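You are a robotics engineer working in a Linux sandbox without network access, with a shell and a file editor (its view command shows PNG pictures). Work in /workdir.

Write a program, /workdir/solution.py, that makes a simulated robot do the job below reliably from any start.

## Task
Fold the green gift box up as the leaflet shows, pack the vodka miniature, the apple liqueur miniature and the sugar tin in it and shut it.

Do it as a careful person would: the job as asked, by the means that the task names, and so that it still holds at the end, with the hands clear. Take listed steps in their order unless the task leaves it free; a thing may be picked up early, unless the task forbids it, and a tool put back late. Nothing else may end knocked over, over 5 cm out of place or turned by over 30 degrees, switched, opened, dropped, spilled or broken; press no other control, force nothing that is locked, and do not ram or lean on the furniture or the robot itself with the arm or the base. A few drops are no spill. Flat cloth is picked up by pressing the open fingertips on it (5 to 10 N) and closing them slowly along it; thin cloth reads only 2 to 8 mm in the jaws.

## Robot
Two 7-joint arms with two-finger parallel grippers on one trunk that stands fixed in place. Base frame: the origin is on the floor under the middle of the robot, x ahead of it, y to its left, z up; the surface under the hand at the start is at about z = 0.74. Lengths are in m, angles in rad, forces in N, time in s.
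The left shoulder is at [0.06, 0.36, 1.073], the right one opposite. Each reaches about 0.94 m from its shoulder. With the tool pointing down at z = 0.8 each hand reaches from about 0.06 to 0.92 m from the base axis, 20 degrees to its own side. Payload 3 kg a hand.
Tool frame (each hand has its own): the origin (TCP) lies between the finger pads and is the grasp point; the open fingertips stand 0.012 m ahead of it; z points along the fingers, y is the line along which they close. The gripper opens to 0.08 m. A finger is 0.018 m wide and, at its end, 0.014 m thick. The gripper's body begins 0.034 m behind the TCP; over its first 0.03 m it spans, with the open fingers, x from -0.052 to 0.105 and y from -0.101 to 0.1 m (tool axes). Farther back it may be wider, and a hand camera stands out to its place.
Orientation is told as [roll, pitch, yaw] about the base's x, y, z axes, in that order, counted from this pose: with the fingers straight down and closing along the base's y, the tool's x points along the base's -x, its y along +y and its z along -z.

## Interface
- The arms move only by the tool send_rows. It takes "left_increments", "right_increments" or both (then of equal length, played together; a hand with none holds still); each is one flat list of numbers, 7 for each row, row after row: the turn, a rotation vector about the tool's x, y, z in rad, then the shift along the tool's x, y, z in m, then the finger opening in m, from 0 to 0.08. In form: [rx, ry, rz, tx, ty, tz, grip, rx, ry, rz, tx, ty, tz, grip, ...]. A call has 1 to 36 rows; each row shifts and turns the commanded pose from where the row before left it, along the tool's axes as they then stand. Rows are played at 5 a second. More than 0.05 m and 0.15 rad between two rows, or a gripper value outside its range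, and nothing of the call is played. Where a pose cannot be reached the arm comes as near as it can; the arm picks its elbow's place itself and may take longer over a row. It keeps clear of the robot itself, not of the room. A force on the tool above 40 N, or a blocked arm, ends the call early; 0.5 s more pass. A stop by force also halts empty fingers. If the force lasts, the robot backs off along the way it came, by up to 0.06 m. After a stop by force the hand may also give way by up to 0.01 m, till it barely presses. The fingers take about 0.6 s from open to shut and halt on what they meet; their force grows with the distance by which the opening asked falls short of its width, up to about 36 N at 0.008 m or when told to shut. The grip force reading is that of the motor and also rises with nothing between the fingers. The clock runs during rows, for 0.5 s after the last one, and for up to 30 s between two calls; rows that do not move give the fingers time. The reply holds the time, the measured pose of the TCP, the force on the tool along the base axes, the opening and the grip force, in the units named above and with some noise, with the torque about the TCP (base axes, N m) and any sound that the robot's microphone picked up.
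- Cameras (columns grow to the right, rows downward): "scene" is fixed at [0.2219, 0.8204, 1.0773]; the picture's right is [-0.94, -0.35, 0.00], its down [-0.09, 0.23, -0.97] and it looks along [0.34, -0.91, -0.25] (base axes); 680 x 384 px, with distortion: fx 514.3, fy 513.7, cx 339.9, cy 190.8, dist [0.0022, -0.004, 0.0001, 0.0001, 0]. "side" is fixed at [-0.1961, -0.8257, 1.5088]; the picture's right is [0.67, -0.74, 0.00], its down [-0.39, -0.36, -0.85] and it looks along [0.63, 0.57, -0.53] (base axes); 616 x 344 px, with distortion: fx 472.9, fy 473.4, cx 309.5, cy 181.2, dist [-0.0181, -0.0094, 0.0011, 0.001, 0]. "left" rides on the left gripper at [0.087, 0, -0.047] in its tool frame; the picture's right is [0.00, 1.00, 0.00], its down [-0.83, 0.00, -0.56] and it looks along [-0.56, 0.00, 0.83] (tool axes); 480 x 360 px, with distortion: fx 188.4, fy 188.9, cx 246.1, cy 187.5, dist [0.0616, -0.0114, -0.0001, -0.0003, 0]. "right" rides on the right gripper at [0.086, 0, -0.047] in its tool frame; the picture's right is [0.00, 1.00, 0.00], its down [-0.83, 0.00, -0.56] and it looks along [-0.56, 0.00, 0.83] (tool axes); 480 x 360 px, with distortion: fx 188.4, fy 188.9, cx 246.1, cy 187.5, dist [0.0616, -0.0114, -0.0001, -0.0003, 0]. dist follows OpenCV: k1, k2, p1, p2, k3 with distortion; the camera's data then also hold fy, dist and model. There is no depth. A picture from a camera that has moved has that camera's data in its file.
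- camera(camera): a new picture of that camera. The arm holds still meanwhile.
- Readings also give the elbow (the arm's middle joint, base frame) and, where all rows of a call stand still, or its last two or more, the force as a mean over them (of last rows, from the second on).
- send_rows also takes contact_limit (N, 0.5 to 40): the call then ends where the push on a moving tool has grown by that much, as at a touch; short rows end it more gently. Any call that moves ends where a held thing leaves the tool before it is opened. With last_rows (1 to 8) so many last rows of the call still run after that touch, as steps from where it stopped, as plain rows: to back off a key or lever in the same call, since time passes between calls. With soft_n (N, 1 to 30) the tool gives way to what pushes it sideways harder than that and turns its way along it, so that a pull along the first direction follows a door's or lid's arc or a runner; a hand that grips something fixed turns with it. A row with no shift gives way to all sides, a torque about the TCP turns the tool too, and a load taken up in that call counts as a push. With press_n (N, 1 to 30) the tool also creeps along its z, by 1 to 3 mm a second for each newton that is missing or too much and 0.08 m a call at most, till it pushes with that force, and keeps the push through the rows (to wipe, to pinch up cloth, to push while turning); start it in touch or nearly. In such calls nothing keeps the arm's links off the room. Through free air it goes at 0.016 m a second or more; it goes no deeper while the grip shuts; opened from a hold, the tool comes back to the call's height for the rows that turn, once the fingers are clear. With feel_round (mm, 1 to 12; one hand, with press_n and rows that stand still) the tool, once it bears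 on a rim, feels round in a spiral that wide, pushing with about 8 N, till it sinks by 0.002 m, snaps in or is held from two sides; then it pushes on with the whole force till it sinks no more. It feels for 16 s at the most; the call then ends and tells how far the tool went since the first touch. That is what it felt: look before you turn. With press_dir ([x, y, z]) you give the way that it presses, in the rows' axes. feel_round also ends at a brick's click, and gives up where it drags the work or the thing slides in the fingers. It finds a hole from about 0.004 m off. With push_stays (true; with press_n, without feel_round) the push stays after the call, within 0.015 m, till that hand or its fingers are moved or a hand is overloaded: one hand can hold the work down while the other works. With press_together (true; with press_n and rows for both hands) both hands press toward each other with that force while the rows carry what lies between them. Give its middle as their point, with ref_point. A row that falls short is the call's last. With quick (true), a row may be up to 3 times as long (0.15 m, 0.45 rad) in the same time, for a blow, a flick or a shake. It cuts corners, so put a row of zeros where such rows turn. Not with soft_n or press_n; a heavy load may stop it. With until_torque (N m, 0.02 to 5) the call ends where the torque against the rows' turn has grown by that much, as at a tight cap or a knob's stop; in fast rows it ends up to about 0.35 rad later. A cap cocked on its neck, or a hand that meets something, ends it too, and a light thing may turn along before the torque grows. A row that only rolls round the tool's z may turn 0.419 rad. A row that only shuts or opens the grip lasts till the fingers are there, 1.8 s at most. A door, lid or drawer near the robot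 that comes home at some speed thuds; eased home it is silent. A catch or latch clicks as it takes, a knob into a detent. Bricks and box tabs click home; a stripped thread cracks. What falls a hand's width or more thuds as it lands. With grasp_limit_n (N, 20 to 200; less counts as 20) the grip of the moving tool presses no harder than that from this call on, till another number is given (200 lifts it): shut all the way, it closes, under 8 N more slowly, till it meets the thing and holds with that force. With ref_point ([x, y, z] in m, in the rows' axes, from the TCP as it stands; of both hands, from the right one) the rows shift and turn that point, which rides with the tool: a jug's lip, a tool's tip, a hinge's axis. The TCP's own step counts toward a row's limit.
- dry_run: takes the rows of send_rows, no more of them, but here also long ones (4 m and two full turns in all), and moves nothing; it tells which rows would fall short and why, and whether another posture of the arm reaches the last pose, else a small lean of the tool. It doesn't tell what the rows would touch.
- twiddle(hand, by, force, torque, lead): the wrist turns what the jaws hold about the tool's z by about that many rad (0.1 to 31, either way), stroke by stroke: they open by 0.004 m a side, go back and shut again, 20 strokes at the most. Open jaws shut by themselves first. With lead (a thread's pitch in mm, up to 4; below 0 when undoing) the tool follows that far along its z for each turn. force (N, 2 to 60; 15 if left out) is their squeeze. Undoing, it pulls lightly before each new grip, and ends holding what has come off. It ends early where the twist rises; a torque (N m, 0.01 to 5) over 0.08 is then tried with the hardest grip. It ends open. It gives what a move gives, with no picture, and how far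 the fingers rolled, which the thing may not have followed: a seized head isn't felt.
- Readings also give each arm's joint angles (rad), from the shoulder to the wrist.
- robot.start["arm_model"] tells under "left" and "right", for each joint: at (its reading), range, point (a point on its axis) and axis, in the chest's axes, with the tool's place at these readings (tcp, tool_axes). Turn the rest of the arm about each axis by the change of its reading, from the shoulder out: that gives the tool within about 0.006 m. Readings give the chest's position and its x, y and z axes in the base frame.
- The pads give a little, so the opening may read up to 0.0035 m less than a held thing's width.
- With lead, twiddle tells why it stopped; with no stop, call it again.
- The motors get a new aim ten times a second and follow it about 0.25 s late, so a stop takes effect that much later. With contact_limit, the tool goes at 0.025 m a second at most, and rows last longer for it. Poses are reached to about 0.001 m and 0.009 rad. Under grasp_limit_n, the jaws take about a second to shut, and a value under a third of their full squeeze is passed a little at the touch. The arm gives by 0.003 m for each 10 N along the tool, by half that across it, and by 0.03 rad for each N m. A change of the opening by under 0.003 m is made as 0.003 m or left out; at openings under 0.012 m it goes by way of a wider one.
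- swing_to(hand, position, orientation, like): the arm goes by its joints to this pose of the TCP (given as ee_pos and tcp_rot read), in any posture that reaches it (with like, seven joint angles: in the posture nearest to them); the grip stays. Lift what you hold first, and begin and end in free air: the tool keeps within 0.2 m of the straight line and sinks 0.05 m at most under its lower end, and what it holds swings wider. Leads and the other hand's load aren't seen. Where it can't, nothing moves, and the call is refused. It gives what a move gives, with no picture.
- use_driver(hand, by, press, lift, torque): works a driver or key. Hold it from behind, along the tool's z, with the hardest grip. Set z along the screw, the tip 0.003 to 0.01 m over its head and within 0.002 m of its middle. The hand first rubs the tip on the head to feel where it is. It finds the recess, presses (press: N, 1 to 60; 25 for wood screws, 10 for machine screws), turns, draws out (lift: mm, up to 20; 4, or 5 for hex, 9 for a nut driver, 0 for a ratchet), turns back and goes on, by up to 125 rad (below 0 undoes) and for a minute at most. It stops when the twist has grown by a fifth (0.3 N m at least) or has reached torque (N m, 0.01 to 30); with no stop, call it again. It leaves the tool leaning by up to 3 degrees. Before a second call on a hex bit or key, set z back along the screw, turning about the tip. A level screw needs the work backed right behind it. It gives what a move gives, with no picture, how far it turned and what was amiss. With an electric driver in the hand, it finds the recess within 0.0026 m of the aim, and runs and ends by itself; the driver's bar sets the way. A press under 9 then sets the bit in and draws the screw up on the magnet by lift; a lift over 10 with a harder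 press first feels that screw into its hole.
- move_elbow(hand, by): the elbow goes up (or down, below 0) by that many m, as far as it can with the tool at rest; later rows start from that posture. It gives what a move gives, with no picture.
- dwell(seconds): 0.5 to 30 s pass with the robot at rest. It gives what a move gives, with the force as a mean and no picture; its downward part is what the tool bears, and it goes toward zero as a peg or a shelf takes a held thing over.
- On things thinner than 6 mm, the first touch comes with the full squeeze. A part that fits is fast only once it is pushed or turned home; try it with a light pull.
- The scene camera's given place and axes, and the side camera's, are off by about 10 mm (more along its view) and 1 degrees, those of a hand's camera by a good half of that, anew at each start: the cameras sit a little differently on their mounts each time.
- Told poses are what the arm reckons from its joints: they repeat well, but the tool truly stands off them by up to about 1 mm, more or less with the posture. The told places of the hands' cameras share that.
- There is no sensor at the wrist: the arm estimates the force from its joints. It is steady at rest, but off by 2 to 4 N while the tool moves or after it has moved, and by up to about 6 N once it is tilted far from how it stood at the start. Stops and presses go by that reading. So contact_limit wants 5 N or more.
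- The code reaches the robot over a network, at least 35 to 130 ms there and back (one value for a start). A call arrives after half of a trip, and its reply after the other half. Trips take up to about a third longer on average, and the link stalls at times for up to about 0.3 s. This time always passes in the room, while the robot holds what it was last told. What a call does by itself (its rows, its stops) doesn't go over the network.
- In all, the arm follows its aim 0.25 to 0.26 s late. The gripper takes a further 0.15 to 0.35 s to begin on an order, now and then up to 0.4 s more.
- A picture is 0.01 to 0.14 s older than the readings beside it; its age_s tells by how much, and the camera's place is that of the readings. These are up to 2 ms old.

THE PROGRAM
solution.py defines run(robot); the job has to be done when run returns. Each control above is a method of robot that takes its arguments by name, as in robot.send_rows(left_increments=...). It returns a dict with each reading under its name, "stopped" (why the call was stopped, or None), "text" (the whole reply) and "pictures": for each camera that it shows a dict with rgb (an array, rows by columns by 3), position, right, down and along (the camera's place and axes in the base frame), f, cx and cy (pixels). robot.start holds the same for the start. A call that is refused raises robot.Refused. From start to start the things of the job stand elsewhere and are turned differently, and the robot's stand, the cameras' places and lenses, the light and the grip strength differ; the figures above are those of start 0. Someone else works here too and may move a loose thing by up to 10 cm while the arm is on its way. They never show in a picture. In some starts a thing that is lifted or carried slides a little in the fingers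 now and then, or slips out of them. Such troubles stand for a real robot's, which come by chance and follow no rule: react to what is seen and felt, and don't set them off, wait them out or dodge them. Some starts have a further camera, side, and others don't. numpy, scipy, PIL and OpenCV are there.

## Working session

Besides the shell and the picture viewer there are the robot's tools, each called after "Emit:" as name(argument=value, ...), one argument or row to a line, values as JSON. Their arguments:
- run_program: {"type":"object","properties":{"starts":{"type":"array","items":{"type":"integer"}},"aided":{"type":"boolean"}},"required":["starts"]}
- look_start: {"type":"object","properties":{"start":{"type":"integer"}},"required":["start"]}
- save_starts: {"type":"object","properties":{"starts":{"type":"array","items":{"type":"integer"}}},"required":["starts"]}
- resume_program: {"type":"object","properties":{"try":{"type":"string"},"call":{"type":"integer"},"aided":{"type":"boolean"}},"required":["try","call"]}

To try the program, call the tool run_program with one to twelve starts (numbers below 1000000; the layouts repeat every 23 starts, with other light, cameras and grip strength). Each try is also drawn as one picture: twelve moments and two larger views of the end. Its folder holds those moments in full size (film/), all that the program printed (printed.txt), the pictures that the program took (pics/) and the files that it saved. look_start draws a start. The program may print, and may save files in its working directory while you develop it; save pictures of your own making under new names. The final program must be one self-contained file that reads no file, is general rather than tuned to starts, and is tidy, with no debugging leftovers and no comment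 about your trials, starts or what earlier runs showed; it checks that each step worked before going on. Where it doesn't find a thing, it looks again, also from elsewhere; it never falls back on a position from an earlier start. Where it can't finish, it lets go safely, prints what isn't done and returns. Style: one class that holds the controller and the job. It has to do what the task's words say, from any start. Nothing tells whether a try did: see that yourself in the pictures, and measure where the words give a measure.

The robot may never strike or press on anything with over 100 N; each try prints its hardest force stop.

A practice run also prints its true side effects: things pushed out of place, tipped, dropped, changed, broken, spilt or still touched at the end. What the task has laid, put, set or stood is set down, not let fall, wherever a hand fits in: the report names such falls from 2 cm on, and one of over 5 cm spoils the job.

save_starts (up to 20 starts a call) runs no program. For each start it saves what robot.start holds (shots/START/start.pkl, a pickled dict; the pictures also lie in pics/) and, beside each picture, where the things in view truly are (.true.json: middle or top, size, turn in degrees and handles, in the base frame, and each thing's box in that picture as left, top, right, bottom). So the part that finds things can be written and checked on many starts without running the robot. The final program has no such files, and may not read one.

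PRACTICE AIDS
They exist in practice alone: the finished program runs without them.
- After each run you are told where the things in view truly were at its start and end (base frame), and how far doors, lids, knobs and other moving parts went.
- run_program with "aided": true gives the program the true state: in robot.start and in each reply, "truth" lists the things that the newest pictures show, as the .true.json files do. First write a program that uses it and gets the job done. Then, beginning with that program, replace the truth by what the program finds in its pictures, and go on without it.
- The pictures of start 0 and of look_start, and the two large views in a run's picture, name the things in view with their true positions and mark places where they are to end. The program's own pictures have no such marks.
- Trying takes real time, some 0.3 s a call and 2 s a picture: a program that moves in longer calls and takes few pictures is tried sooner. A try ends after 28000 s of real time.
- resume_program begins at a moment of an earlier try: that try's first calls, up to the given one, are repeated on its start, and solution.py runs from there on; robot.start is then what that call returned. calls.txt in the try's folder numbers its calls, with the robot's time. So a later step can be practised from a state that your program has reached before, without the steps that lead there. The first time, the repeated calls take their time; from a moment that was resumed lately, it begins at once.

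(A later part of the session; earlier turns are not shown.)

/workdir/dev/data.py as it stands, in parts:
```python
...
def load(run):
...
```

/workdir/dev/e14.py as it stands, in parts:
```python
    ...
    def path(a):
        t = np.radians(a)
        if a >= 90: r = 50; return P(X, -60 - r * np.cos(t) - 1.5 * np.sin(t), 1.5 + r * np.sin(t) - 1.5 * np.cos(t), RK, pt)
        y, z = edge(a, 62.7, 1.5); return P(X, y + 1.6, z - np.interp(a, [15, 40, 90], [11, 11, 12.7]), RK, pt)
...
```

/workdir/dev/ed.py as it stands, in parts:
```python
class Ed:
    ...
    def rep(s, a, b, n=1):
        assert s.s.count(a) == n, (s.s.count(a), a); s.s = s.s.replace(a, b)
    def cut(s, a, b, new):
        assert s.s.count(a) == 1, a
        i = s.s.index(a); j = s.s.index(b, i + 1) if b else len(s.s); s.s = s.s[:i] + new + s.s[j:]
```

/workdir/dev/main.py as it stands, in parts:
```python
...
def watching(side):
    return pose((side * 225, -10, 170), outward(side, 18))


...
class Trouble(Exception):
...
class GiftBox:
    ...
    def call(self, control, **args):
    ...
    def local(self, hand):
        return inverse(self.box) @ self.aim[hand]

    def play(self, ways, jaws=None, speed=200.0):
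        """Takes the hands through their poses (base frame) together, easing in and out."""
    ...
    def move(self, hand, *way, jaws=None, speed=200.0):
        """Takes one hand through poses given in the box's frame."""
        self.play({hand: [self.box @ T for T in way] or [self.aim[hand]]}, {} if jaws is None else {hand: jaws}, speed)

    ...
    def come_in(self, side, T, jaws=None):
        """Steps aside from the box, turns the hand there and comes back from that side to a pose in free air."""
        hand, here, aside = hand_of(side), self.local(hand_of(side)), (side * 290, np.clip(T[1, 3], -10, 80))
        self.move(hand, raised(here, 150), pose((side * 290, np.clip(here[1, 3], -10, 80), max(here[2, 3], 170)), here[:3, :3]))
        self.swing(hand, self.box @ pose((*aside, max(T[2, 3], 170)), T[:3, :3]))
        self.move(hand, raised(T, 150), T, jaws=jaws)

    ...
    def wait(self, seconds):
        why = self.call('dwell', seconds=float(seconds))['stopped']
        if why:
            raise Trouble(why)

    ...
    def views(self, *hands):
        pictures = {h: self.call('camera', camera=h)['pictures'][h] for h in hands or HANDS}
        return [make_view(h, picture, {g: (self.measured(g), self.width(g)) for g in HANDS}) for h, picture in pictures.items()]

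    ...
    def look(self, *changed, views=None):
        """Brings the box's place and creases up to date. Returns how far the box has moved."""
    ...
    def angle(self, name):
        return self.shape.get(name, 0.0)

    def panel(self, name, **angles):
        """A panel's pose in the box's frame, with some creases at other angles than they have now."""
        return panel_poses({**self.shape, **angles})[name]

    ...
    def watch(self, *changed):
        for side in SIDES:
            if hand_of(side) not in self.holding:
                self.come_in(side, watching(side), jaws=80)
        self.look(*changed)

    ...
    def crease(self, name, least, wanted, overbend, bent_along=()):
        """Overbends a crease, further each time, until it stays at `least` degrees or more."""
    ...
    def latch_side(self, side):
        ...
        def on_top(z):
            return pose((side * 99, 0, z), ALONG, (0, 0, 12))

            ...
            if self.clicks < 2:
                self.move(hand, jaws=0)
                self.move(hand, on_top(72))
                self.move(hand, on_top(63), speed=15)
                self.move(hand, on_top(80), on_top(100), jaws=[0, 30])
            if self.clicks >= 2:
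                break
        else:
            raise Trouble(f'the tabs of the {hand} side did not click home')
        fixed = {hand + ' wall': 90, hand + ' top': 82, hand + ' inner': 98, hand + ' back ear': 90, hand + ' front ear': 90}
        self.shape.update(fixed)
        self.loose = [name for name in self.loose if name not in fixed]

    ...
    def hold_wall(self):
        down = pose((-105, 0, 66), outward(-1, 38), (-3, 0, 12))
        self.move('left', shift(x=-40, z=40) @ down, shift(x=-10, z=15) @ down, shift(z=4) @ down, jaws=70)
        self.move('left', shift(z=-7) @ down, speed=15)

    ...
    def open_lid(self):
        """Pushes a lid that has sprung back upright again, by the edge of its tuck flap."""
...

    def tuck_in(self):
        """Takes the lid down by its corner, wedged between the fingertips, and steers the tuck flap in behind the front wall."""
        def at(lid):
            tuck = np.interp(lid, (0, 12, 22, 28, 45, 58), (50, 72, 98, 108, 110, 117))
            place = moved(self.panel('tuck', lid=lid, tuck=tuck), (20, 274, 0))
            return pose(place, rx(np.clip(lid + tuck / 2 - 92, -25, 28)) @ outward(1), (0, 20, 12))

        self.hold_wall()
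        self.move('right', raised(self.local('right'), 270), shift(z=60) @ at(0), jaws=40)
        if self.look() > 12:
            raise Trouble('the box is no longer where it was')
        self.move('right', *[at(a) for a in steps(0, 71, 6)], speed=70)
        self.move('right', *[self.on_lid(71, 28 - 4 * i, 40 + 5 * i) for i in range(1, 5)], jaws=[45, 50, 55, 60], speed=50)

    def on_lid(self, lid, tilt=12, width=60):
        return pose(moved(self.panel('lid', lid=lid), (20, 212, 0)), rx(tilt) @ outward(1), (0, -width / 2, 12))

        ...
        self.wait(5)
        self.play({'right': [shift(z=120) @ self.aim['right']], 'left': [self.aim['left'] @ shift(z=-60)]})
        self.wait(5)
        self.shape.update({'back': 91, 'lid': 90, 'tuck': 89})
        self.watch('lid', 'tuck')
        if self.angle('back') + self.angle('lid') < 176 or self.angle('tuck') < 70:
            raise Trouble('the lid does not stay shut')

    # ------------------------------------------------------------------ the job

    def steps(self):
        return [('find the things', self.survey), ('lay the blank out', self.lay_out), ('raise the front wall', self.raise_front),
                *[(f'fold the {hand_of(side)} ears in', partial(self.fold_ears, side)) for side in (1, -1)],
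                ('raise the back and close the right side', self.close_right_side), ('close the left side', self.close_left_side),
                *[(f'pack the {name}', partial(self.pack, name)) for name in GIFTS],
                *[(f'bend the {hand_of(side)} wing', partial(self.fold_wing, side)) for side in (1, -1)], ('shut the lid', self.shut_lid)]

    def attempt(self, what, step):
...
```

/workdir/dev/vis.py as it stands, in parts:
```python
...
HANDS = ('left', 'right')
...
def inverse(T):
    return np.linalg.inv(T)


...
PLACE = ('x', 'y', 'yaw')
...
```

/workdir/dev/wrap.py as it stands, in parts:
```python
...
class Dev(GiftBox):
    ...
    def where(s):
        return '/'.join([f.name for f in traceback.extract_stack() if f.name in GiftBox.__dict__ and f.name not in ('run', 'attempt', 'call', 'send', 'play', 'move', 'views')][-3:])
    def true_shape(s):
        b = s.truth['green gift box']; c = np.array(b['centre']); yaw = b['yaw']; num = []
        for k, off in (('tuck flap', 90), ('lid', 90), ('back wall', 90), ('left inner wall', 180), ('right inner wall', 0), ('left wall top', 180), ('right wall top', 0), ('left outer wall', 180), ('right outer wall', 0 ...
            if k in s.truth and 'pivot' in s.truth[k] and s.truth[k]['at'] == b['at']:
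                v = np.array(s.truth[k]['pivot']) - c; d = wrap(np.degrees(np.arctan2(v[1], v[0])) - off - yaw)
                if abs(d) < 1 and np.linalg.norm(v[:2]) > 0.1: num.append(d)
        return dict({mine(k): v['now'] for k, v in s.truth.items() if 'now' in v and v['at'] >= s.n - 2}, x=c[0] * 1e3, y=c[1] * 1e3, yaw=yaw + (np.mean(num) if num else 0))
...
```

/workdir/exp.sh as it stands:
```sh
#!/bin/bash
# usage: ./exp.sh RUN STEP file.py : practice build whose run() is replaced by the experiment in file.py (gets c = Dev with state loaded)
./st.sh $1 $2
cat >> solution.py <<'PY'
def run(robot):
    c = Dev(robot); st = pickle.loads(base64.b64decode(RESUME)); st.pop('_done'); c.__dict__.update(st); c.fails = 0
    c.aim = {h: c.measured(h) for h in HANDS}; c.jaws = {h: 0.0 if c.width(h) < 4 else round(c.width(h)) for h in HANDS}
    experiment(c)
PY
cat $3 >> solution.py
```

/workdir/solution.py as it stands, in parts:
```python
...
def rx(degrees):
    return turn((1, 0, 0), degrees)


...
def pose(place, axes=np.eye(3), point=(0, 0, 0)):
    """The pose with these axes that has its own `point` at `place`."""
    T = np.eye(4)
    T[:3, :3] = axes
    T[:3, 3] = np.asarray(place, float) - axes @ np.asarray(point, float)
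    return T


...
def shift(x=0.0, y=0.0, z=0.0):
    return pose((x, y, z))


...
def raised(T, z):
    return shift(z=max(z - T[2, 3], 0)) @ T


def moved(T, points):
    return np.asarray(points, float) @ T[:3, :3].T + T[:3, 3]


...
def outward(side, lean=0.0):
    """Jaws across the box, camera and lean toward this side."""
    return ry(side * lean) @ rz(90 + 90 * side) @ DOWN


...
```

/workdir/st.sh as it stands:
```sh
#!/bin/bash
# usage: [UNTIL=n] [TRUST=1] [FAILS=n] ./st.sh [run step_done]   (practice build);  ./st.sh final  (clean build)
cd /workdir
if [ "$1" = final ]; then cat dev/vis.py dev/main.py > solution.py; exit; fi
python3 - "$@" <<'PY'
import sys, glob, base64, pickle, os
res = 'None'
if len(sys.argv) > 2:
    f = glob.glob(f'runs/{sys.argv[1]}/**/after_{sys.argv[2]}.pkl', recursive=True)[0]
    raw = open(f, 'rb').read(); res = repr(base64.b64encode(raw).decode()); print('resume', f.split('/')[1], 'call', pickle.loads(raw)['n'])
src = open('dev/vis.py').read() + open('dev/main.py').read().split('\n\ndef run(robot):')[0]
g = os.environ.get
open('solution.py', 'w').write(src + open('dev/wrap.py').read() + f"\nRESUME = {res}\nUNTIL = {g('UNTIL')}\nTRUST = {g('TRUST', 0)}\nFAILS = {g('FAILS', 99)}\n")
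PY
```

Emit:
resume_program(
  try="064_start20",
  call=532,
  aided=true,
)

```text
start 20: the program ran to its end; ended at 1360 s after 84 calls; force stops 2, the hardest at 40 N; side effects: gift box flap is still touched; picture: runs/067_start20/film.png
truly, at the start (base frame, m): green gift box middle [0.554, -0.059, 0.741], turned 70.0 degrees; vodka miniature middle [0.599, -0.337, 0.75], turned -93.0 degrees; green gift box inside top [0.55, -0.057, 0.743], turned 70.0 degrees; apple liqueur miniature middle [0.338, -0.18, 0.75], turned -97.0 degrees; sugar tin middle [0.75, 0.105, 0.749], turned 44.0 degrees; green gift box right inner wall middle [0.623, 0.133, 0.741], turned to 0.0 degrees (shut 90.0, open 0.0); green gift box right wall top middle [0.611, 0.101, 0.741], turned to 0.0 degrees (shut 90.0, open 0.0); green gift box right outer wall middle [0.599, 0.068, 0.741], turned to 0.0 degrees (shut 90.0, open 0.0); green gift box right front ear middle [0.683, 0.03, 0.741], turned to -0.0 degrees (shut 90.0, open 0.0); green gift box right back ear middle [0.511, 0.092, 0.741], turned to 0.0 degrees (shut 90.0, open 0.0); green gift box left front ear middle [0.596, -0.21, 0.741], turned to -0.0 degrees (shut 90.0, open 0.0); green gift box left inner wall middle [0.484, -0.251, 0.741], turned to 0.0 degrees (shut 90.0, open 0.0); green gift box left wall top middle [0.496, -0.218, 0.741], turned to 0.0 degrees (shut 90.0, open 0.0); green gift box left outer wall middle [0.508, -0.186, 0.741], turned to 0.0 degrees (shut 90.0, open 0.0); green gift box right lid wing middle [0.418, 0.113, 0.741], turned to 0.0 degrees (shut 90.0, open 0.0); gift box leaflet middle [0.86, -0.198, 0.873], turned -101.0 degrees
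truly, at the end (base frame, m): green gift box middle [0.551, 0.026, 0.741], turned -75.0 degrees; vodka miniature middle [0.5, -0.105, 0.761], turned 175.0 degrees; apple liqueur miniature middle [0.557, -0.028, 0.753], turned -74.0 degrees; sugar tin middle [0.547, 0.021, 0.752], turned 59.0 degrees; green gift box left wall top middle [0.526, 0.123, 0.805], turned to 81.3 degrees (shut 90.0, open 0.0); green gift box tuck flap middle [0.488, 0.01, 0.828], turned to 78.8 degrees (shut 90.0, open 0.0); green gift box left lid wing middle [0.524, 0.112, 0.807], turned to 96.1 degrees (shut 90.0, open 0.0); green gift box left outer wall middle [0.525, 0.126, 0.773], turned to 89.6 degrees (shut 90.0, open 0.0); green gift box left inner wall middle [0.527, 0.119, 0.775], turned to 97.9 degrees (shut 90.0, open 0.0); green gift box lid middle [0.557, 0.028, 0.828], turned to 66.2 degrees (shut 90.0, open 0.0); green gift box front wall middle [0.492, 0.01, 0.773], turned to 89.4 degrees (shut 90.0, open 0.0); green gift box right lid wing middle [0.57, -0.062, 0.807], turned to 94.2 degrees (shut 90.0, open 0.0); green gift box right wall top middle [0.577, -0.071, 0.805], turned to 81.7 degrees (shut 90.0, open 0.0); green gift box right front ear middle [0.544, -0.079, 0.772], turned to 89.5 degrees (shut 90.0, open 0.0); green gift box right inner wall middle [0.576, -0.067, 0.774], turned to 97.6 degrees (shut 90.0, open 0.0); green gift box right outer wall middle [0.578, -0.074, 0.773], turned to 89.6 degrees (shut 90.0, open 0.0)
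truly, parts that move: green gift box right inner wall turns from 90 (shut) to 0 (open) degrees: 0 at the start, 0 to 97.6 on the way, 97.6 at the end; green gift box right wall top turns from 90 (shut) to 0 (open) degrees: 0 at the start, 0 to 81.7 on the way, 81.7 at the end; green gift box right outer wall turns from 90 (shut) to 0 (open) degrees: 0 at the start, 0 to 89.6 on the way, 89.6 at the end; green gift box right front ear turns from 90 (shut) to 0 (open) degrees: -0 at the start, -0 to 89.6 on the way, 89.5 at the end; green gift box right back ear turns from 90 (shut) to 0 (open) degrees: 0 at the start, 0 to 0 on the way, 0 at the end; green gift box left front ear turns from 90 (shut) to 0 (open) degrees: -0 at the start, -0 to 90 on the way, 89.9 at the end; green gift box left inner wall turns from 90 (shut) to 0 (open) degrees: 0 at the start, 0 to 98.1 on the way, 97.9 at the end; green gift box left wall top turns from 90 (shut) to 0 (open) degrees: 0 at the start, 0 to 81.3 on the way, 81.3 at the end
Could not shut the lid: stopped in row 4 (right hand): the force on the tool passed its limit at 40 N (the readings are from after the stop); the commanded pose is now the measured one
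  (call 246)
Could not shut the lid: stopped in row 4 (right hand): the force on the tool passed its limit at 40 N (the readings are from after the stop); the commanded pose is now the measured one
  (call 278)
```

```bash
cd /workdir; cat > dev/tr.py <<'E'
import sys, pickle, glob
f=open(glob.glob(f'/workdir/runs/{sys.argv[1]}/views.pkl')[0],'rb'); lo=int(sys.argv[2]) if len(sys.argv)>2 else 0; hi=int(sys.argv[3]) if len(sys.argv)>3 else 1e9
keys=sys.argv[4].split(',') if len(sys.argv)>4 else ('lid','tuck flap','back wall','front wall','left lid wing','right lid wing')
last=None
while True:
    try: v=pickle.load(f)
    except EOFError: break
    t=v['truth']; b=t.get('green gift box')
    if not b or not lo<=v['n']<=hi: continue
    cur=(b['centre'][:2],b['yaw'],{k:t[k].get('now',t[k]['centre']) for k in keys if k in t})
    if cur!=last: print(v['n'],v['by'],*cur)
    last=cur
E
grep -v come_in runs/067_start20/log.txt | cut -c1-170; python3 dev/tr.py 067_start20
```

```text
#207 LOOK shut_lid/watch/look 0.79 1.2s d=[-0.1 -0.2 -0.2] tuck=44.5-0.0 lid=48.7-0.6 rw=94.4-3.5
#208 shut_lid/open_lid/hold_wall l [-115    0   78] w=69.9 F=[0 0 1] r [225 -10 170] w=79.4 F=[2 0 1] 
#209 shut_lid/open_lid/hold_wall l [-114    0   72] w=69.9 F=[-1 -2 18] r [225 -10 170] w=79.4 F=[2 0 1] 
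#210 shut_lid/open_lid l [-115    0   72] w=69.9 F=[ 0 -2 17] r [  20 -118  135] w=0.0 F=[1 0 4] 
#211 shut_lid/open_lid l [-115    0   72] w=69.9 F=[ 0 -1 16] r [ 20  42 225] w=0.0 F=[ 1 -1  2] 
#212 shut_lid/open_lid/wait l [-115    0   72] w=69.9 F=[ 0 -1 16] r [ 20  42 225] w=0.0 F=[ 1 -1  2] 
#213 shut_lid/open_lid l [-115    0   72] w=69.9 F=[ 0  0 16] r [ 20  12 285] w=0.0 F=[1 0 0] 
#214 shut_lid/open_lid/leave_wall l [-225  -10  170] w=69.9 F=[ 0  0 -1] r [ 20  12 285] w=0.0 F=[1 2 1] 
#222 LOOK open_lid/watch/look 0.71 0.9s d=[ 0.1 -1.9 -0.3] tuck=43.5-4.8 lid=6.0-0.8 rw=94.4-3.3
#227 LOOK overbend_tuck/hold_tuck/look 0.71 0.1s d=[1.1 0.5 0.4] tuck=43.5-4.0
#228 crease/overbend_tuck/hold_tuck l [-224  -10  170] w=80.0 F=[-1 -1  0] r [ 30  20 213] w=49.6 F=[-2 -3  2] 
#229 overbend_tuck/hold_tuck/pinch l [-224  -10  170] w=80.0 F=[ 0 -1  0] r [ 30  20 214] w=2.9 F=[-1 -3  5] 
#230 crease/overbend_tuck/hold_wall l [-115    0   77] w=69.9 F=[0 0 1] r [ 30  20 214] w=2.9 F=[-2 -2  7] 
#231 crease/overbend_tuck/hold_wall l [-115    1   72] w=69.9 F=[-1 -1 14] r [ 30  20 214] w=2.9 F=[-3 -1  6] 
#232 shut_lid/crease/overbend_tuck l [-115    1   72] w=69.9 F=[-1 -1 14] r [ 31  36 183] w=2.9 F=[-1 -4  6] 
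#233 crease/overbend_tuck/wait l [-115    1   72] w=69.9 F=[-1 -1 14] r [ 31  36 183] w=2.9 F=[-3 -4  7] 
#234 shut_lid/crease/overbend_tuck l [-115    1   72] w=69.9 F=[ 0  0 14] r [ 30  12 203] w=2.9 F=[ 0 -1  6] 
#235 crease/overbend_tuck/let_go l [-115    1   72] w=69.9 F=[-1 -1 14] r [ 30  12 202] w=39.7 F=[-1 -1  4] 
#236 shut_lid/crease/overbend_tuck l [-115    1   72] w=69.9 F=[-1 -1 14] r [ 31  -3 318] w=39.7 F=[0 0 1] 
#237 crease/overbend_tuck/leave_wall l [-225  -10  170] w=69.9 F=[ 1 -1 -2] r [ 30  -3 318] w=39.7 F=[-1  0  1] 
#239 LOOK shut_lid/crease/look 0.82 0.9s d=[ 0.1  0.3 -0.1] tuck=57.9-0.0 lid=6.3-2.2
#240 shut_lid/tuck_in/hold_wall l [-115    0   78] w=69.9 F=[1 0 0] r [ 30  -2 318] w=39.7 F=[-1 -1  3] 
#241 shut_lid/tuck_in/hold_wall l [-115    0   72] w=69.9 F=[ 0 -2 13] r [ 30  -2 318] w=39.7 F=[-1 -1  3] 
#242 shut_lid/tuck_in l [-115    0   72] w=69.9 F=[-1 -2 14] r [ 20  58 266] w=39.7 F=[1 2 1] 
#244 LOOK shut_lid/tuck_in/look 0.71 0.1s d=[ 0.1 -1.5 -0.2]
#245 shut_lid/tuck_in l [-117    1   70] w=70.1 F=[1 0 8] r [ 20 -35 109] w=41.2 F=[ 3 -3 13] 
#246 shut_lid/tuck_in l [-117    2   70] w=69.9 F=[ 1  1 -1] r [ 20 -35 108] w=38.2 F=[0 0 6] stopped in row 4 (right hand): the force on the tool passed its limit at 40 
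#247 back_off/back_off l [-117    2   70] w=69.9 F=[2 0 0] r [ 20 -65 160] w=40.1 F=[-1  0  1] 
#248 back_off/back_off l [-154    1  151] w=69.9 F=[ 0  0 -2] r [ 20 -65 160] w=40.1 F=[-1  0  1] 
#256 LOOK shut_lid/watch/look 0.71 1.0s d=[-0.3 -1.  -0.1] tuck=59.8+18.2 lid=26.5-0.1
#257 shut_lid/open_lid/hold_wall l [-115    0   77] w=69.9 F=[ 0 -1  0] r [211 -35 170] w=80.0 F=[2 0 1] 
#258 shut_lid/open_lid/hold_wall l [-115    0   72] w=69.9 F=[-1 -2 16] r [211 -36 170] w=80.0 F=[2 0 1] 
#259 shut_lid/open_lid l [-115    0   72] w=69.9 F=[-3 -2 16] r [ 20 -78 153] w=0.0 F=[ 0 -2  4] 
#260 shut_lid/open_lid l [-115    0   72] w=69.9 F=[-2 -1 16] r [ 20  24 201] w=0.0 F=[-1 -1  2] 
#261 shut_lid/open_lid/wait l [-114    0   72] w=69.9 F=[-2 -1 16] r [ 20  24 201] w=0.0 F=[-1 -1  2] 
#262 shut_lid/open_lid l [-114    0   72] w=69.9 F=[-2 -1 16] r [ 21  -6 261] w=0.0 F=[-1  1 -1] 
#263 shut_lid/open_lid/leave_wall l [-225  -10  170] w=69.9 F=[ 1 -1 -2] r [ 20  -6 261] w=0.0 F=[1 0 1] 
#271 LOOK open_lid/watch/look 0.77 0.8s d=[-0.3 -1.6  0.1] tuck=52.0+26.0
#272 shut_lid/tuck_in/hold_wall l [-115    0   78] w=69.9 F=[ 0 -1  0] r [225 -11 170] w=80.0 F=[2 0 1] 
#273 shut_lid/tuck_in/hold_wall l [-114    0   73] w=69.9 F=[-2 -1 16] r [224 -11 170] w=80.0 F=[2 0 1] 
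#274 shut_lid/tuck_in l [-114    0   73] w=69.9 F=[-2 -1 16] r [ 20  63 266] w=40.1 F=[5 0 0] 
#276 LOOK shut_lid/tuck_in/look 0.67 0.1s d=[ 0.8 -1.9  0.3] tuck=52.0+25.8
#277 shut_lid/tuck_in l [-116    0   72] w=70.1 F=[-1  0 11] r [ 20 -35 109] w=40.9 F=[ 0 -2 16] 
#278 shut_lid/tuck_in l [-116    0   71] w=69.9 F=[ 0  0 -1] r [ 20 -35 107] w=39.1 F=[ 0 -2  6] stopped in row 4 (right hand): the force on the tool passed its limit at 
#282 wait l [-116    0   71] w=69.9 F=[0 0 0] r [ 20 -35 108] w=39.7 F=[-1 -1  6] 
199  [0.514, 0.036] -81.0 {'lid': 48.7, 'tuck flap': 44.5, 'back wall': -0.0, 'front wall': 90.7, 'left lid wing': 96.3, 'right lid wing': 94.4}
207 shut_lid/watch/look [0.514, 0.036] -81.0 {'lid': 48.7, 'tuck flap': 44.5, 'back wall': 91.2, 'front wall': 90.7, 'left lid wing': 96.3, 'right lid wing': 94.4}
221 open_lid/watch/look [0.514, 0.036] -81.0 {'lid': 6.0, 'tuck flap': 43.5, 'back wall': 91.2, 'front wall': 90.7, 'left lid wing': 96.3, 'right lid wing': 94.4}
226 overbend_tuck/hold_tuck/look [0.514, 0.036] -81.0 {'lid': 6.0, 'tuck flap': 43.5, 'back wall': 91.2, 'front wall': 90.6, 'left lid wing': 96.3, 'right lid wing': 94.4}
238 shut_lid/crease/look [0.514, 0.036] -81.0 {'lid': 6.3, 'tuck flap': 57.9, 'back wall': 89.4, 'front wall': 90.6, 'left lid wing': 96.3, 'right lid wing': 94.4}
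255 shut_lid/watch/look [0.531, 0.025] -78.0 {'lid': 26.5, 'tuck flap': 59.8, 'back wall': 89.4, 'front wall': 90.6, 'left lid wing': 96.2, 'right lid wing': 94.2}
270 open_lid/watch/look [0.531, 0.025] -78.0 {'lid': 26.5, 'tuck flap': 52.0, 'back wall': 89.4, 'front wall': 90.6, 'left lid wing': 96.2, 'right lid wing': 94.2}
275 shut_lid/tuck_in/look [0.531, 0.025] -78.0 {'lid': 7.5, 'tuck flap': 52.0, 'back wall': 89.3, 'front wall': 90.1, 'left lid wing': 96.2, 'right lid wing': 94.2}
279 back_off [0.549, 0.026] -75.0 {'lid': 65.6, 'tuck flap': 83.8, 'back wall': 90.8, 'front wall': 89.4, 'left lid wing': 96.1, 'right lid wing': 94.2}
280 back_off [0.551, 0.026] -75.0 {'lid': 66.1, 'tuck flap': 80.9, 'back wall': 90.8, 'front wall': 89.4, 'left lid wing': 96.1, 'right lid wing': 94.2}
281 back_off [0.551, 0.026] -75.0 {'lid': 66.1, 'tuck flap': 79.7, 'back wall': 90.8, 'front wall': 89.4, 'left lid wing': 96.1, 'right lid wing': 94.2}
```

View /workdir/runs/067_start20/film.png

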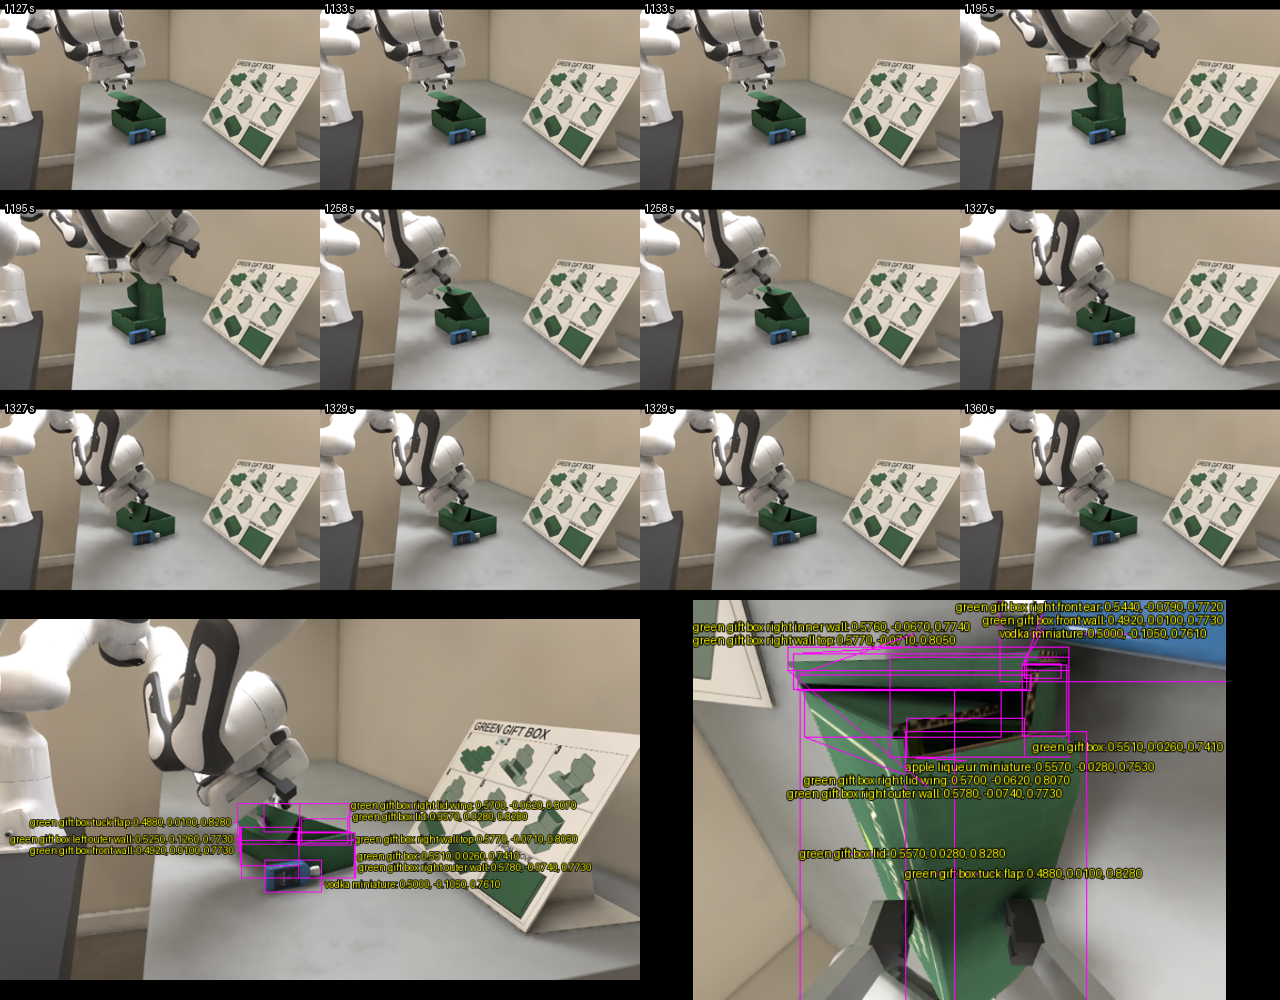

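```bash
cd /workdir; cat dev/ov.py; python3 dev/ov.py 067_start20 255 256 270 271
```

```text
"""python3 dev/ov.py RUN n n ... : overlays of the true shape on the views taken at these calls"""
import sys; sys.path.insert(0,'/workdir/dev')
from data import *
from tools import mont
O=load(sys.argv[1]); ims=[]
for o in O:
    if o['n'] in map(int,sys.argv[2:]):
        ims.append(draw(view(o),{**o['shape'],**(shape_of(o) if 'true' in o and not os.environ.get('EST') else {})}))
mont(ims,'/workdir/v/m.png',2,int(os.environ.get('W',800)))
```

View /workdir/v/m.png

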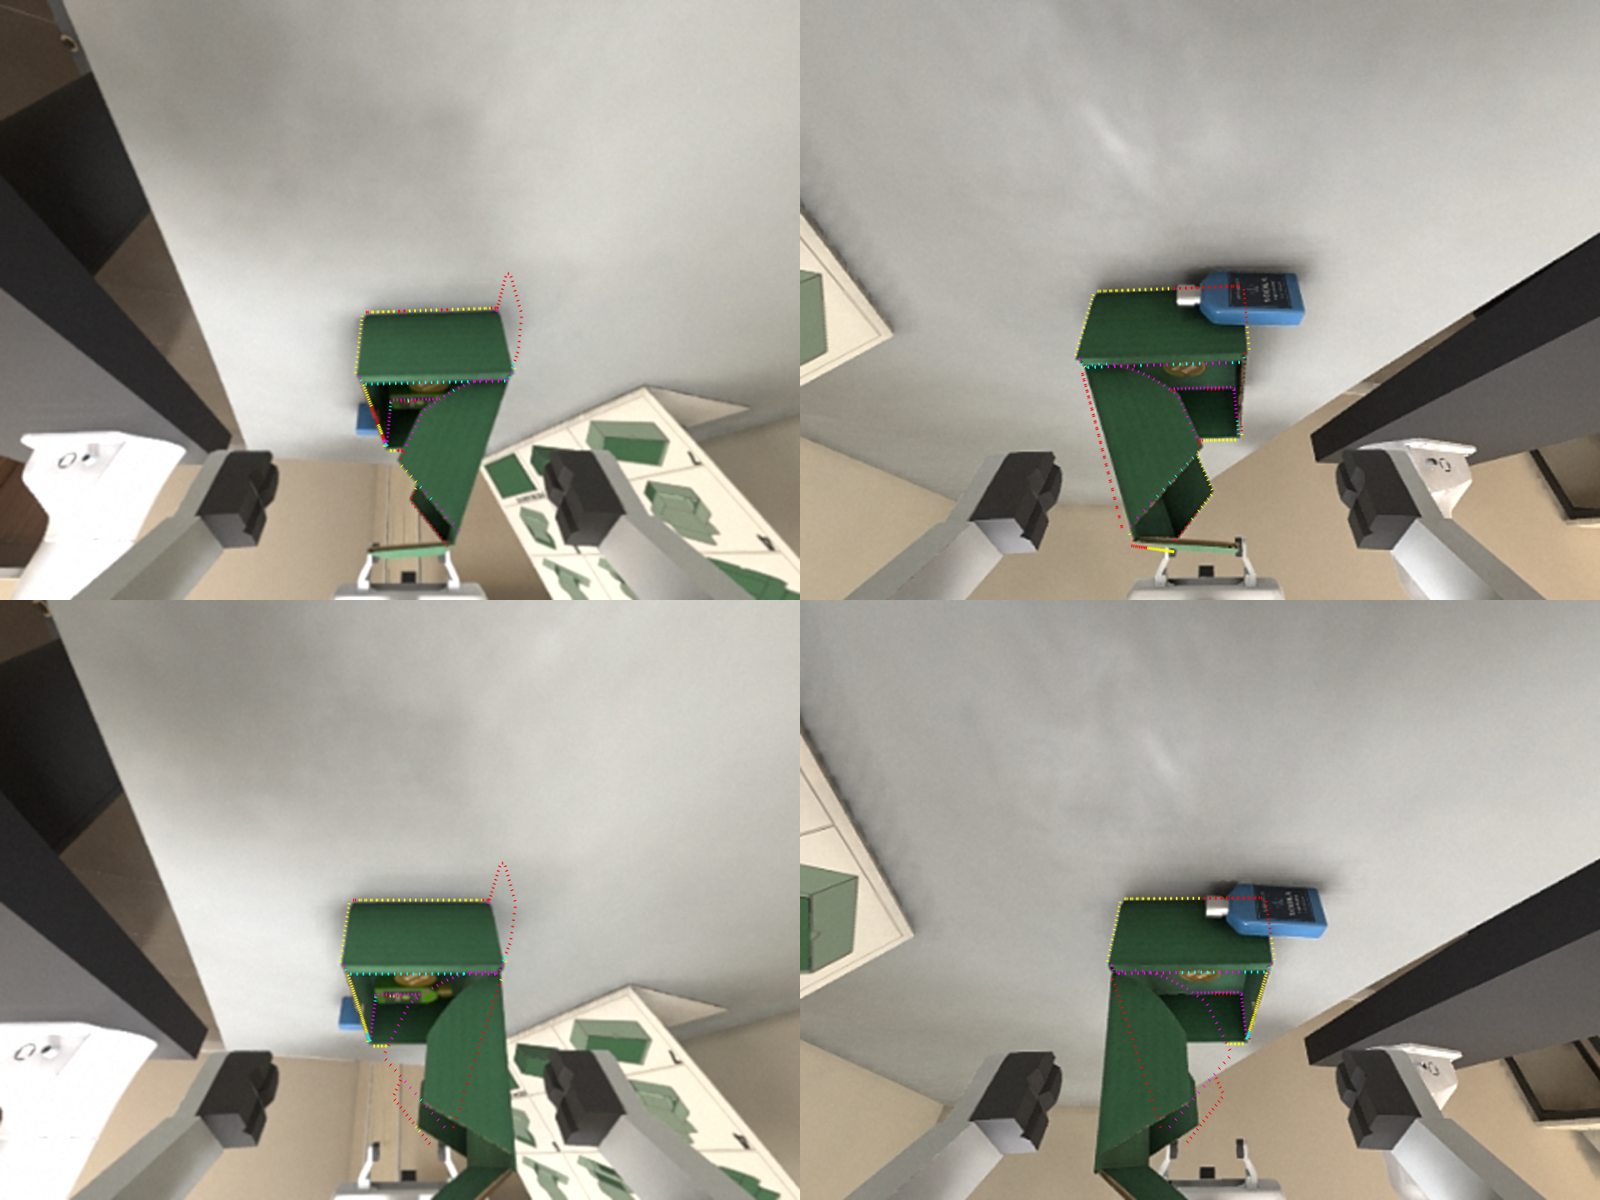

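```bash
cd /workdir
cd dev; cat ed.py; python3 - <<'E'
from ed import Ed
with Ed('main.py') as e:
    e.cut("    def tuck_in(self):", "    # ------------------------------------------------------------------ the job", '''    def on_lid(self, lid, tilt=2.0, width=45.0):
        """The rear fingertip on the lid, and the hand tilted this far forward from square to it."""
        return self.panel('lid', lid=lid) @ pose((0, 174, 0), rx(180 + tilt) @ outward(1), (0, -width / 2, 12))

    def tuck_in(self):
        """Takes the lid down by its corner, wedged between the fingertips, and steers the tuck flap in behind the front wall."""
        def wedge(lid):
            front = moved(self.panel('tuck', lid=lid, tuck=np.interp(lid, (0, 15, 30, 45, 56), (52, 75, 92, 103, 110))), (0, 288, 0))
            _, y, z = moved(self.panel('lid', lid=lid), (0, 174, 1)) - front
            return pose(front, rx(max(np.degrees(np.arctan2(z, y)), -25)) @ outward(1), (0, 35, 12))

        self.hold_wall()
        self.move('right', raised(self.local('right'), 280), shift(z=60) @ wedge(0), jaws=70)
        if self.look() > 12:
            raise Trouble('the box is no longer where it was')
        entered = 157 - self.angle('back')
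        self.move('right', *[wedge(a) for a in steps(0, entered, 5)], speed=70)
        self.move('right', *[self.on_lid(entered + 2 * i, 30 - 9 * i, 80) for i in range(5)], self.on_lid(entered + 8, -6), jaws=[80] * 5 + [45], speed=120)

    def shut_lid(self):
        self.watch('lid', 'tuck')
        if self.angle('lid') < 66:
            if self.angle('lid') > 20:
                self.open_lid()
            self.crease('tuck', 42, 60, self.overbend_tuck, ['lid'])
            self.tuck_in()
        else:
            self.move('right', shift(z=50) @ self.on_lid(66), self.on_lid(66), jaws=45)
        self.move('right', *[self.on_lid(a) for a in steps(79, 181 - self.angle('back'), 3)], speed=25)
        self.wait(5)
        self.play({'right': [shift(z=120) @ self.aim['right']], 'left': [self.aim['left'] @ shift(z=-60)]})
        self.wait(5)
        self.shape.update({'back': 91, 'lid': 90, 'tuck': 89})
        self.watch('lid', 'tuck')
        if self.angle('back') + self.angle('lid') < 176 or self.angle('tuck') < 70:
            raise Trouble('the lid does not stay shut')

''')
    e.rep("""                self.come_in(side, watching(side), jaws=80)
        self.look(*changed)""","""                self.come_in(side, shift(z=110 if side > 0 and 'lid' in changed else 0) @ watching(side), jaws=80)
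        self.look(*changed)""")
    e.rep("""            raise Trouble(f'the tabs of the {hand} side did not click home')
""","""            raise Trouble(f'the tabs of the {hand} side did not click home')
        self.move(hand, shift(x=side * 60) @ on_top(130))
""")
E
grep -n "the job$" main.py; cat dry.py; cat > /tmp/w.py <<'E'
import sys; sys.path.insert(0,'/workdir')
from solution import *
c=GiftBox.__new__(GiftBox); c.shape={'back':89.4}
for lid in (0,15,30,40,45,50,56,62,67.6):
    T=np.interp(lid, (0, 15, 30, 45, 56), (52, 75, 92, 103, 110))
    f=moved(c.panel('tuck',lid=lid,tuck=T),(0,288,0)); b=moved(c.panel('lid',lid=lid),(0,174,1)); d=b-f
    print(lid,T.round(),f.round(1),b.round(1),np.linalg.norm(d).round(1),np.degrees(np.arctan2(d[2],d[1])).round(1),'tip',moved(c.panel('tuck',lid=lid,tuck=T),(0,300.5,0)).round(1))
for i in range(5):
    T=c.on_lid(67.6+2*i,30-9*i,80); print(moved(T,[(0,40,12),(0,54,12),(0,-40,12),(0,-54,12)]).round(1)[:,1:].tolist(), moved(c.panel('lid',lid=67.6+2*i),(0,245.4,0)).round(1))
print(moved(c.on_lid(91.6),[(0,22.5,12),(0,36.5,12),(0,-22.5,12)]).round(1))
E
cd ..; ./st.sh final; python3 /tmp/w.py; python3 dev/dry.py 22 | tail -30
```

```text
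class Ed:
    def __init__(s, f): s.f = '/workdir/dev/' + f; s.s = open(s.f).read()
    def __enter__(s): return s
    def __exit__(s, t, *a):
        if t is None: open(s.f, 'w').write(s.s)
    def rep(s, a, b, n=1):
        assert s.s.count(a) == n, (s.s.count(a), a); s.s = s.s.replace(a, b)
    def cut(s, a, b, new):
        assert s.s.count(a) == 1, a
        i = s.s.index(a); j = s.s.index(b, i + 1) if b else len(s.s); s.s = s.s[:i] + new + s.s[j:]
747:    # ------------------------------------------------------------------ the job
"""Kinematic dry run of vis.py + main.py with ideal vision: reach errors, arm-arm and arm-box distances."""
import re, sys, os, traceback, types; sys.path.insert(0,'/workdir/dev')
import numpy as np, fake, geo, rooms
m=types.ModuleType('m'); exec(open('/workdir/dev/vis.py').read()+open('/workdir/dev/main.py').read(),m.__dict__)
m.K=float(os.environ.get('K',1))
class Dry(m.GiftBox):
    def call(s,control,**a):
        k=len(s.robot.log); r=super().call(control,**a); s.clicks+=1
        w='/'.join([f.name for f in traceback.extract_stack() if f.name in m.GiftBox.__dict__ and f.name not in ('run','attempt','call','send','play','move')][-3:])
        if s.leaflet is not None:
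            for h in m.HANDS:
                c=m.clearance(s.aim[h],s.jaws[h],m.moved(s.leaflet,m.TENT))
                if c<10: s.robot.log.append(f'leaflet {h} {c:.0f}')
        s.robot.log[k:]=[w+' '+l for l in s.robot.log[k:]]; return r
    def views(s,*h): return []
    def look(s,*c,views=None): return 0
    def spot(s,*a): return True
    def in_hand(s,hand,held): return held
    def pinch(s,hand,name,t=3): s.move(hand,jaws=t); s.holding[hand]=name
    def survey(s):
        r=rooms.room(s.n); s.shape,s.table,s.leaflet,s.gifts=dict(r['shape']),r['table'],r['leaflet'],dict(r['gifts']); s.overview(*m.LOOKOUTS[0]); s.overview(*m.LOOKOUTS[1])
    def pry_front(s): super().pry_front(); s.shape['front']=28
    def set_down(s,hand,held,place,axes,lowest):
        name=s.holding[hand]; super().set_down(hand,held,place,axes,lowest); s.gifts[name]=m.on_table(*place[:2],m.yaw_of(m.pose((0,0,0),axes)@held))
    def pick(s,name,leaning=False):
        f,h,g=s.best_grip(name,leaning)
        if f>0 or leaning: s.robot.log.append(f'pick {name} leaning={leaning} fault {f:.0f} tilt {np.degrees(np.arccos(-g[2,2])):.0f}')
        return super().pick(name,leaning)
for n in sys.argv[1:] if __name__=="__main__" else []:
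    f=fake.Fake(int(n)); d=Dry(f); d.n=int(n); d.run(); print(n,'calls',f.n,'t %.0f'%f.t,np.round([d.shape[k] for k in m.PLACE]),end='')
    seen={}
    for l in f.log:
        if ('roll_side' in l or 'latch_side' in l) and 'err 0' in l and "body', 'b" in l: continue
        k=l.split()[0].split('/')[-1]; g=re.search(r'err (\d+) near \((?:np.float64\()?([\d.]+).*low \(([-\d.]+)',l)
        if g: a=seen.setdefault(k,[0,99,99]); a[:]=max(a[0],int(g[1])),min(a[1],int(float(g[2]))),min(a[2],int(float(g[3])))
        else: seen[(k+' ' if 'body' in l else '')+l.split(' ',1)[1][:50].replace('body ','')]=''
    print('   ',*[f'{k}{v}' for k,v in seen.items()])
0 52.0 [  0.   30.  212.5] [  0.   63.3 113.9] 104.1 -71.3 tip [  0.   20.2 220.3]
15 75.0 [  0.  -11.5 182. ] [  0.   50.5 112.5] 93.1 -48.3 tip [  0.  -24.  182.1]
30 92.0 [  0.  -34.7 146.7] [  0.   38.4 107.8] 82.9 -28.0 tip [  0.  -45.4 140.2]
40 99.0 [  0.  -43.7 124.5] [  0.   31.3 103. ] 78.0 -16.0 tip [  0.  -51.9 115.1]
45 103.0 [  0.  -46.2 113.4] [  0.   28.1 100.1] 75.5 -10.1 tip [  0.  -53.  102.9]
50 106.0 [  0.  -47.9 102.6] [ 0.  25.1 97. ] 73.2 -4.4 tip [  0.  -53.1  91.2]
56 110.0 [  0.  -48.5  89.9] [ 0.  21.9 93. ] 70.5 2.5 tip [  0.  -51.7  77.8]
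62 110.0 [  0.  -50.6  78.2] [ 0.  19.1 88.6] 70.5 8.5 tip [  0.  -52.4  65.9]
67.6 110.0 [  0.  -51.4  67.1] [ 0.  17.  84.3] 70.5 14.1 tip [  0.  -52.   54.7]
[[-62.0, 75.4], [-75.9, 73.7], [17.4, 85.2], [31.3, 86.9]] [  0.  -48.4 113.1]
[[-63.3, 83.6], [-77.3, 83.6], [16.7, 83.6], [30.7, 83.6]] [  0.  -50.  109.2]
[[-63.4, 91.7], [-77.3, 93.5], [16.0, 82.0], [29.9, 80.3]] [  0.  -51.5 105.2]
[[-62.2, 99.7], [-75.8, 103.1], [15.5, 80.4], [29.0, 77.0]] [  0.  -52.8 101.2]
[[-59.8, 107.4], [-72.8, 112.4], [14.9, 78.7], [28.0, 73.7]] [  0.  -54.   97.2]
[[ -0.  -32.1  62.8]
 [ -0.  -46.1  62. ]
 [ -0.   12.8  65.1]]
The box is folded, packed and shut.
22 calls 275 t 580 [454.  62. -93.]    pry_front[0, 11, 40]
```

```bash
cd /workdir/dev; python3 - <<'E'
from ed import Ed
with Ed('main.py') as e:
    e.cut("        def wedge(lid):", "        self.hold_wall()\n        self.move('right', raised", '''        def wedge(lid):
            front = moved(self.panel('tuck', lid=lid, tuck=np.interp(lid, (0, 15, 30, 45, 56), (52, 75, 92, 103, 110))), (0, 288, 0))
            depth = moved(inverse(self.panel('lid', lid=lid)), front)[2] - 1
            tilt = np.degrees(np.arcsin(depth / 70)) + self.angle('back') + lid - 180
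            return pose(front, rx(max(tilt, -25)) @ outward(1), (0, 35, 12))

''')
E
cat > y6.py <<'E'
def experiment(c):
    c.holding = {}; c.call('camera', camera='scene'); c.shape.update({'back': 91, 'lid': 90, 'tuck': 89, 'left wing': 91, 'right wing': 91, 'front': 90}, **{k: v for k, v in c.true_shape().items() if k in PLACE})
    for h in HANDS: c.shape.update({h + ' wall': 90, h + ' top': 82, h + ' inner': 98, h + ' back ear': 90, h + ' front ear': 90})
    c.loose = ['front', 'back', 'left wing', 'right wing']
    real = c.send
    def send(rows):
        if 'tuck_in' in c.where() and 'hold_wall' not in c.where():
            n = real(rows[:4]); c.call('camera', camera='scene'); return n
        return real(rows)
    c.send = send
    try: print(c.attempt(*c.steps()[-1]))
    except StopIteration: pass
    c.wait(30); c.wait(30)
E
cd ..; FAILS=0 ./exp.sh 061_start20 4 dev/y6.py
```

```text
resume 061_start20 call 198
```

Emit:
resume_program(
  try="064_start20",
  call=532,
  aided=true,
)

```text
start 20: the program ran to its end; ended at 1320 s after 78 calls; force stops 0; side effects: mini vodka was dropped, not set down; vodka miniature was let fall 8 cm into its place; picture: runs/068_start20/film.png
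truly, at the start (base frame, m): green gift box middle [0.554, -0.059, 0.741], turned 70.0 degrees; vodka miniature middle [0.599, -0.337, 0.75], turned -93.0 degrees; green gift box inside top [0.55, -0.057, 0.743], turned 70.0 degrees; apple liqueur miniature middle [0.338, -0.18, 0.75], turned -97.0 degrees; sugar tin middle [0.75, 0.105, 0.749], turned 44.0 degrees; green gift box right inner wall middle [0.623, 0.133, 0.741], turned to 0.0 degrees (shut 90.0, open 0.0); green gift box right wall top middle [0.611, 0.101, 0.741], turned to 0.0 degrees (shut 90.0, open 0.0); green gift box right outer wall middle [0.599, 0.068, 0.741], turned to 0.0 degrees (shut 90.0, open 0.0); green gift box right front ear middle [0.683, 0.03, 0.741], turned to -0.0 degrees (shut 90.0, open 0.0); green gift box right back ear middle [0.511, 0.092, 0.741], turned to 0.0 degrees (shut 90.0, open 0.0); green gift box left front ear middle [0.596, -0.21, 0.741], turned to -0.0 degrees (shut 90.0, open 0.0); green gift box left inner wall middle [0.484, -0.251, 0.741], turned to 0.0 degrees (shut 90.0, open 0.0); green gift box left wall top middle [0.496, -0.218, 0.741], turned to 0.0 degrees (shut 90.0, open 0.0); green gift box left outer wall middle [0.508, -0.186, 0.741], turned to 0.0 degrees (shut 90.0, open 0.0); green gift box right lid wing middle [0.418, 0.113, 0.741], turned to 0.0 degrees (shut 90.0, open 0.0); gift box leaflet middle [0.86, -0.198, 0.873], turned -101.0 degrees
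truly, at the end (base frame, m): green gift box middle [0.518, 0.035, 0.741], turned -79.0 degrees; vodka miniature middle [0.494, -0.087, 0.761], turned 123.0 degrees; green gift box inside top [0.522, 0.036, 0.743], turned -79.0 degrees; apple liqueur miniature middle [0.526, -0.019, 0.753], turned -77.0 degrees; sugar tin middle [0.518, 0.03, 0.752], turned 55.0 degrees; green gift box left wall top middle [0.499, 0.133, 0.805], turned to 81.2 degrees (shut 90.0, open 0.0); green gift box left outer wall middle [0.499, 0.137, 0.773], turned to 89.6 degrees (shut 90.0, open 0.0); green gift box left inner wall middle [0.5, 0.13, 0.775], turned to 98.1 degrees (shut 90.0, open 0.0); green gift box right wall top middle [0.537, -0.064, 0.805], turned to 81.7 degrees (shut 90.0, open 0.0); green gift box lid middle [0.519, 0.035, 0.803], turned to 90.6 degrees (shut 90.0, open 0.0); green gift box tuck flap middle [0.46, 0.024, 0.773], turned to 89.0 degrees (shut 90.0, open 0.0); green gift box front wall middle [0.457, 0.023, 0.773], turned to 89.4 degrees (shut 90.0, open 0.0); green gift box back wall middle [0.578, 0.046, 0.773], turned to 90.8 degrees (shut 90.0, open 0.0); green gift box right outer wall middle [0.537, -0.067, 0.773], turned to 89.6 degrees (shut 90.0, open 0.0); green gift box right lid wing middle [0.535, -0.054, 0.78], turned to 94.4 degrees (shut 90.0, open 0.0); green gift box right inner wall middle [0.536, -0.06, 0.774], turned to 97.6 degrees (shut 90.0, open 0.0)
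truly, parts that move: green gift box right inner wall turns from 90 (shut) to 0 (open) degrees: 0 at the start, 0 to 97.6 on the way, 97.6 at the end; green gift box right wall top turns from 90 (shut) to 0 (open) degrees: 0 at the start, 0 to 81.7 on the way, 81.7 at the end; green gift box right outer wall turns from 90 (shut) to 0 (open) degrees: 0 at the start, 0 to 89.6 on the way, 89.6 at the end; green gift box right front ear turns from 90 (shut) to 0 (open) degrees: -0 at the start, -0 to 89.6 on the way, 89.6 at the end; green gift box right back ear turns from 90 (shut) to 0 (open) degrees: 0 at the start, 0 to 0 on the way, 0 at the end; green gift box left front ear turns from 90 (shut) to 0 (open) degrees: -0 at the start, -0 to -0 on the way, -0 at the end; green gift box left inner wall turns from 90 (shut) to 0 (open) degrees: 0 at the start, 0 to 98.1 on the way, 98.1 at the end; green gift box left wall top turns from 90 (shut) to 0 (open) degrees: 0 at the start, 0 to 81.2 on the way, 81.2 at the end
True
```

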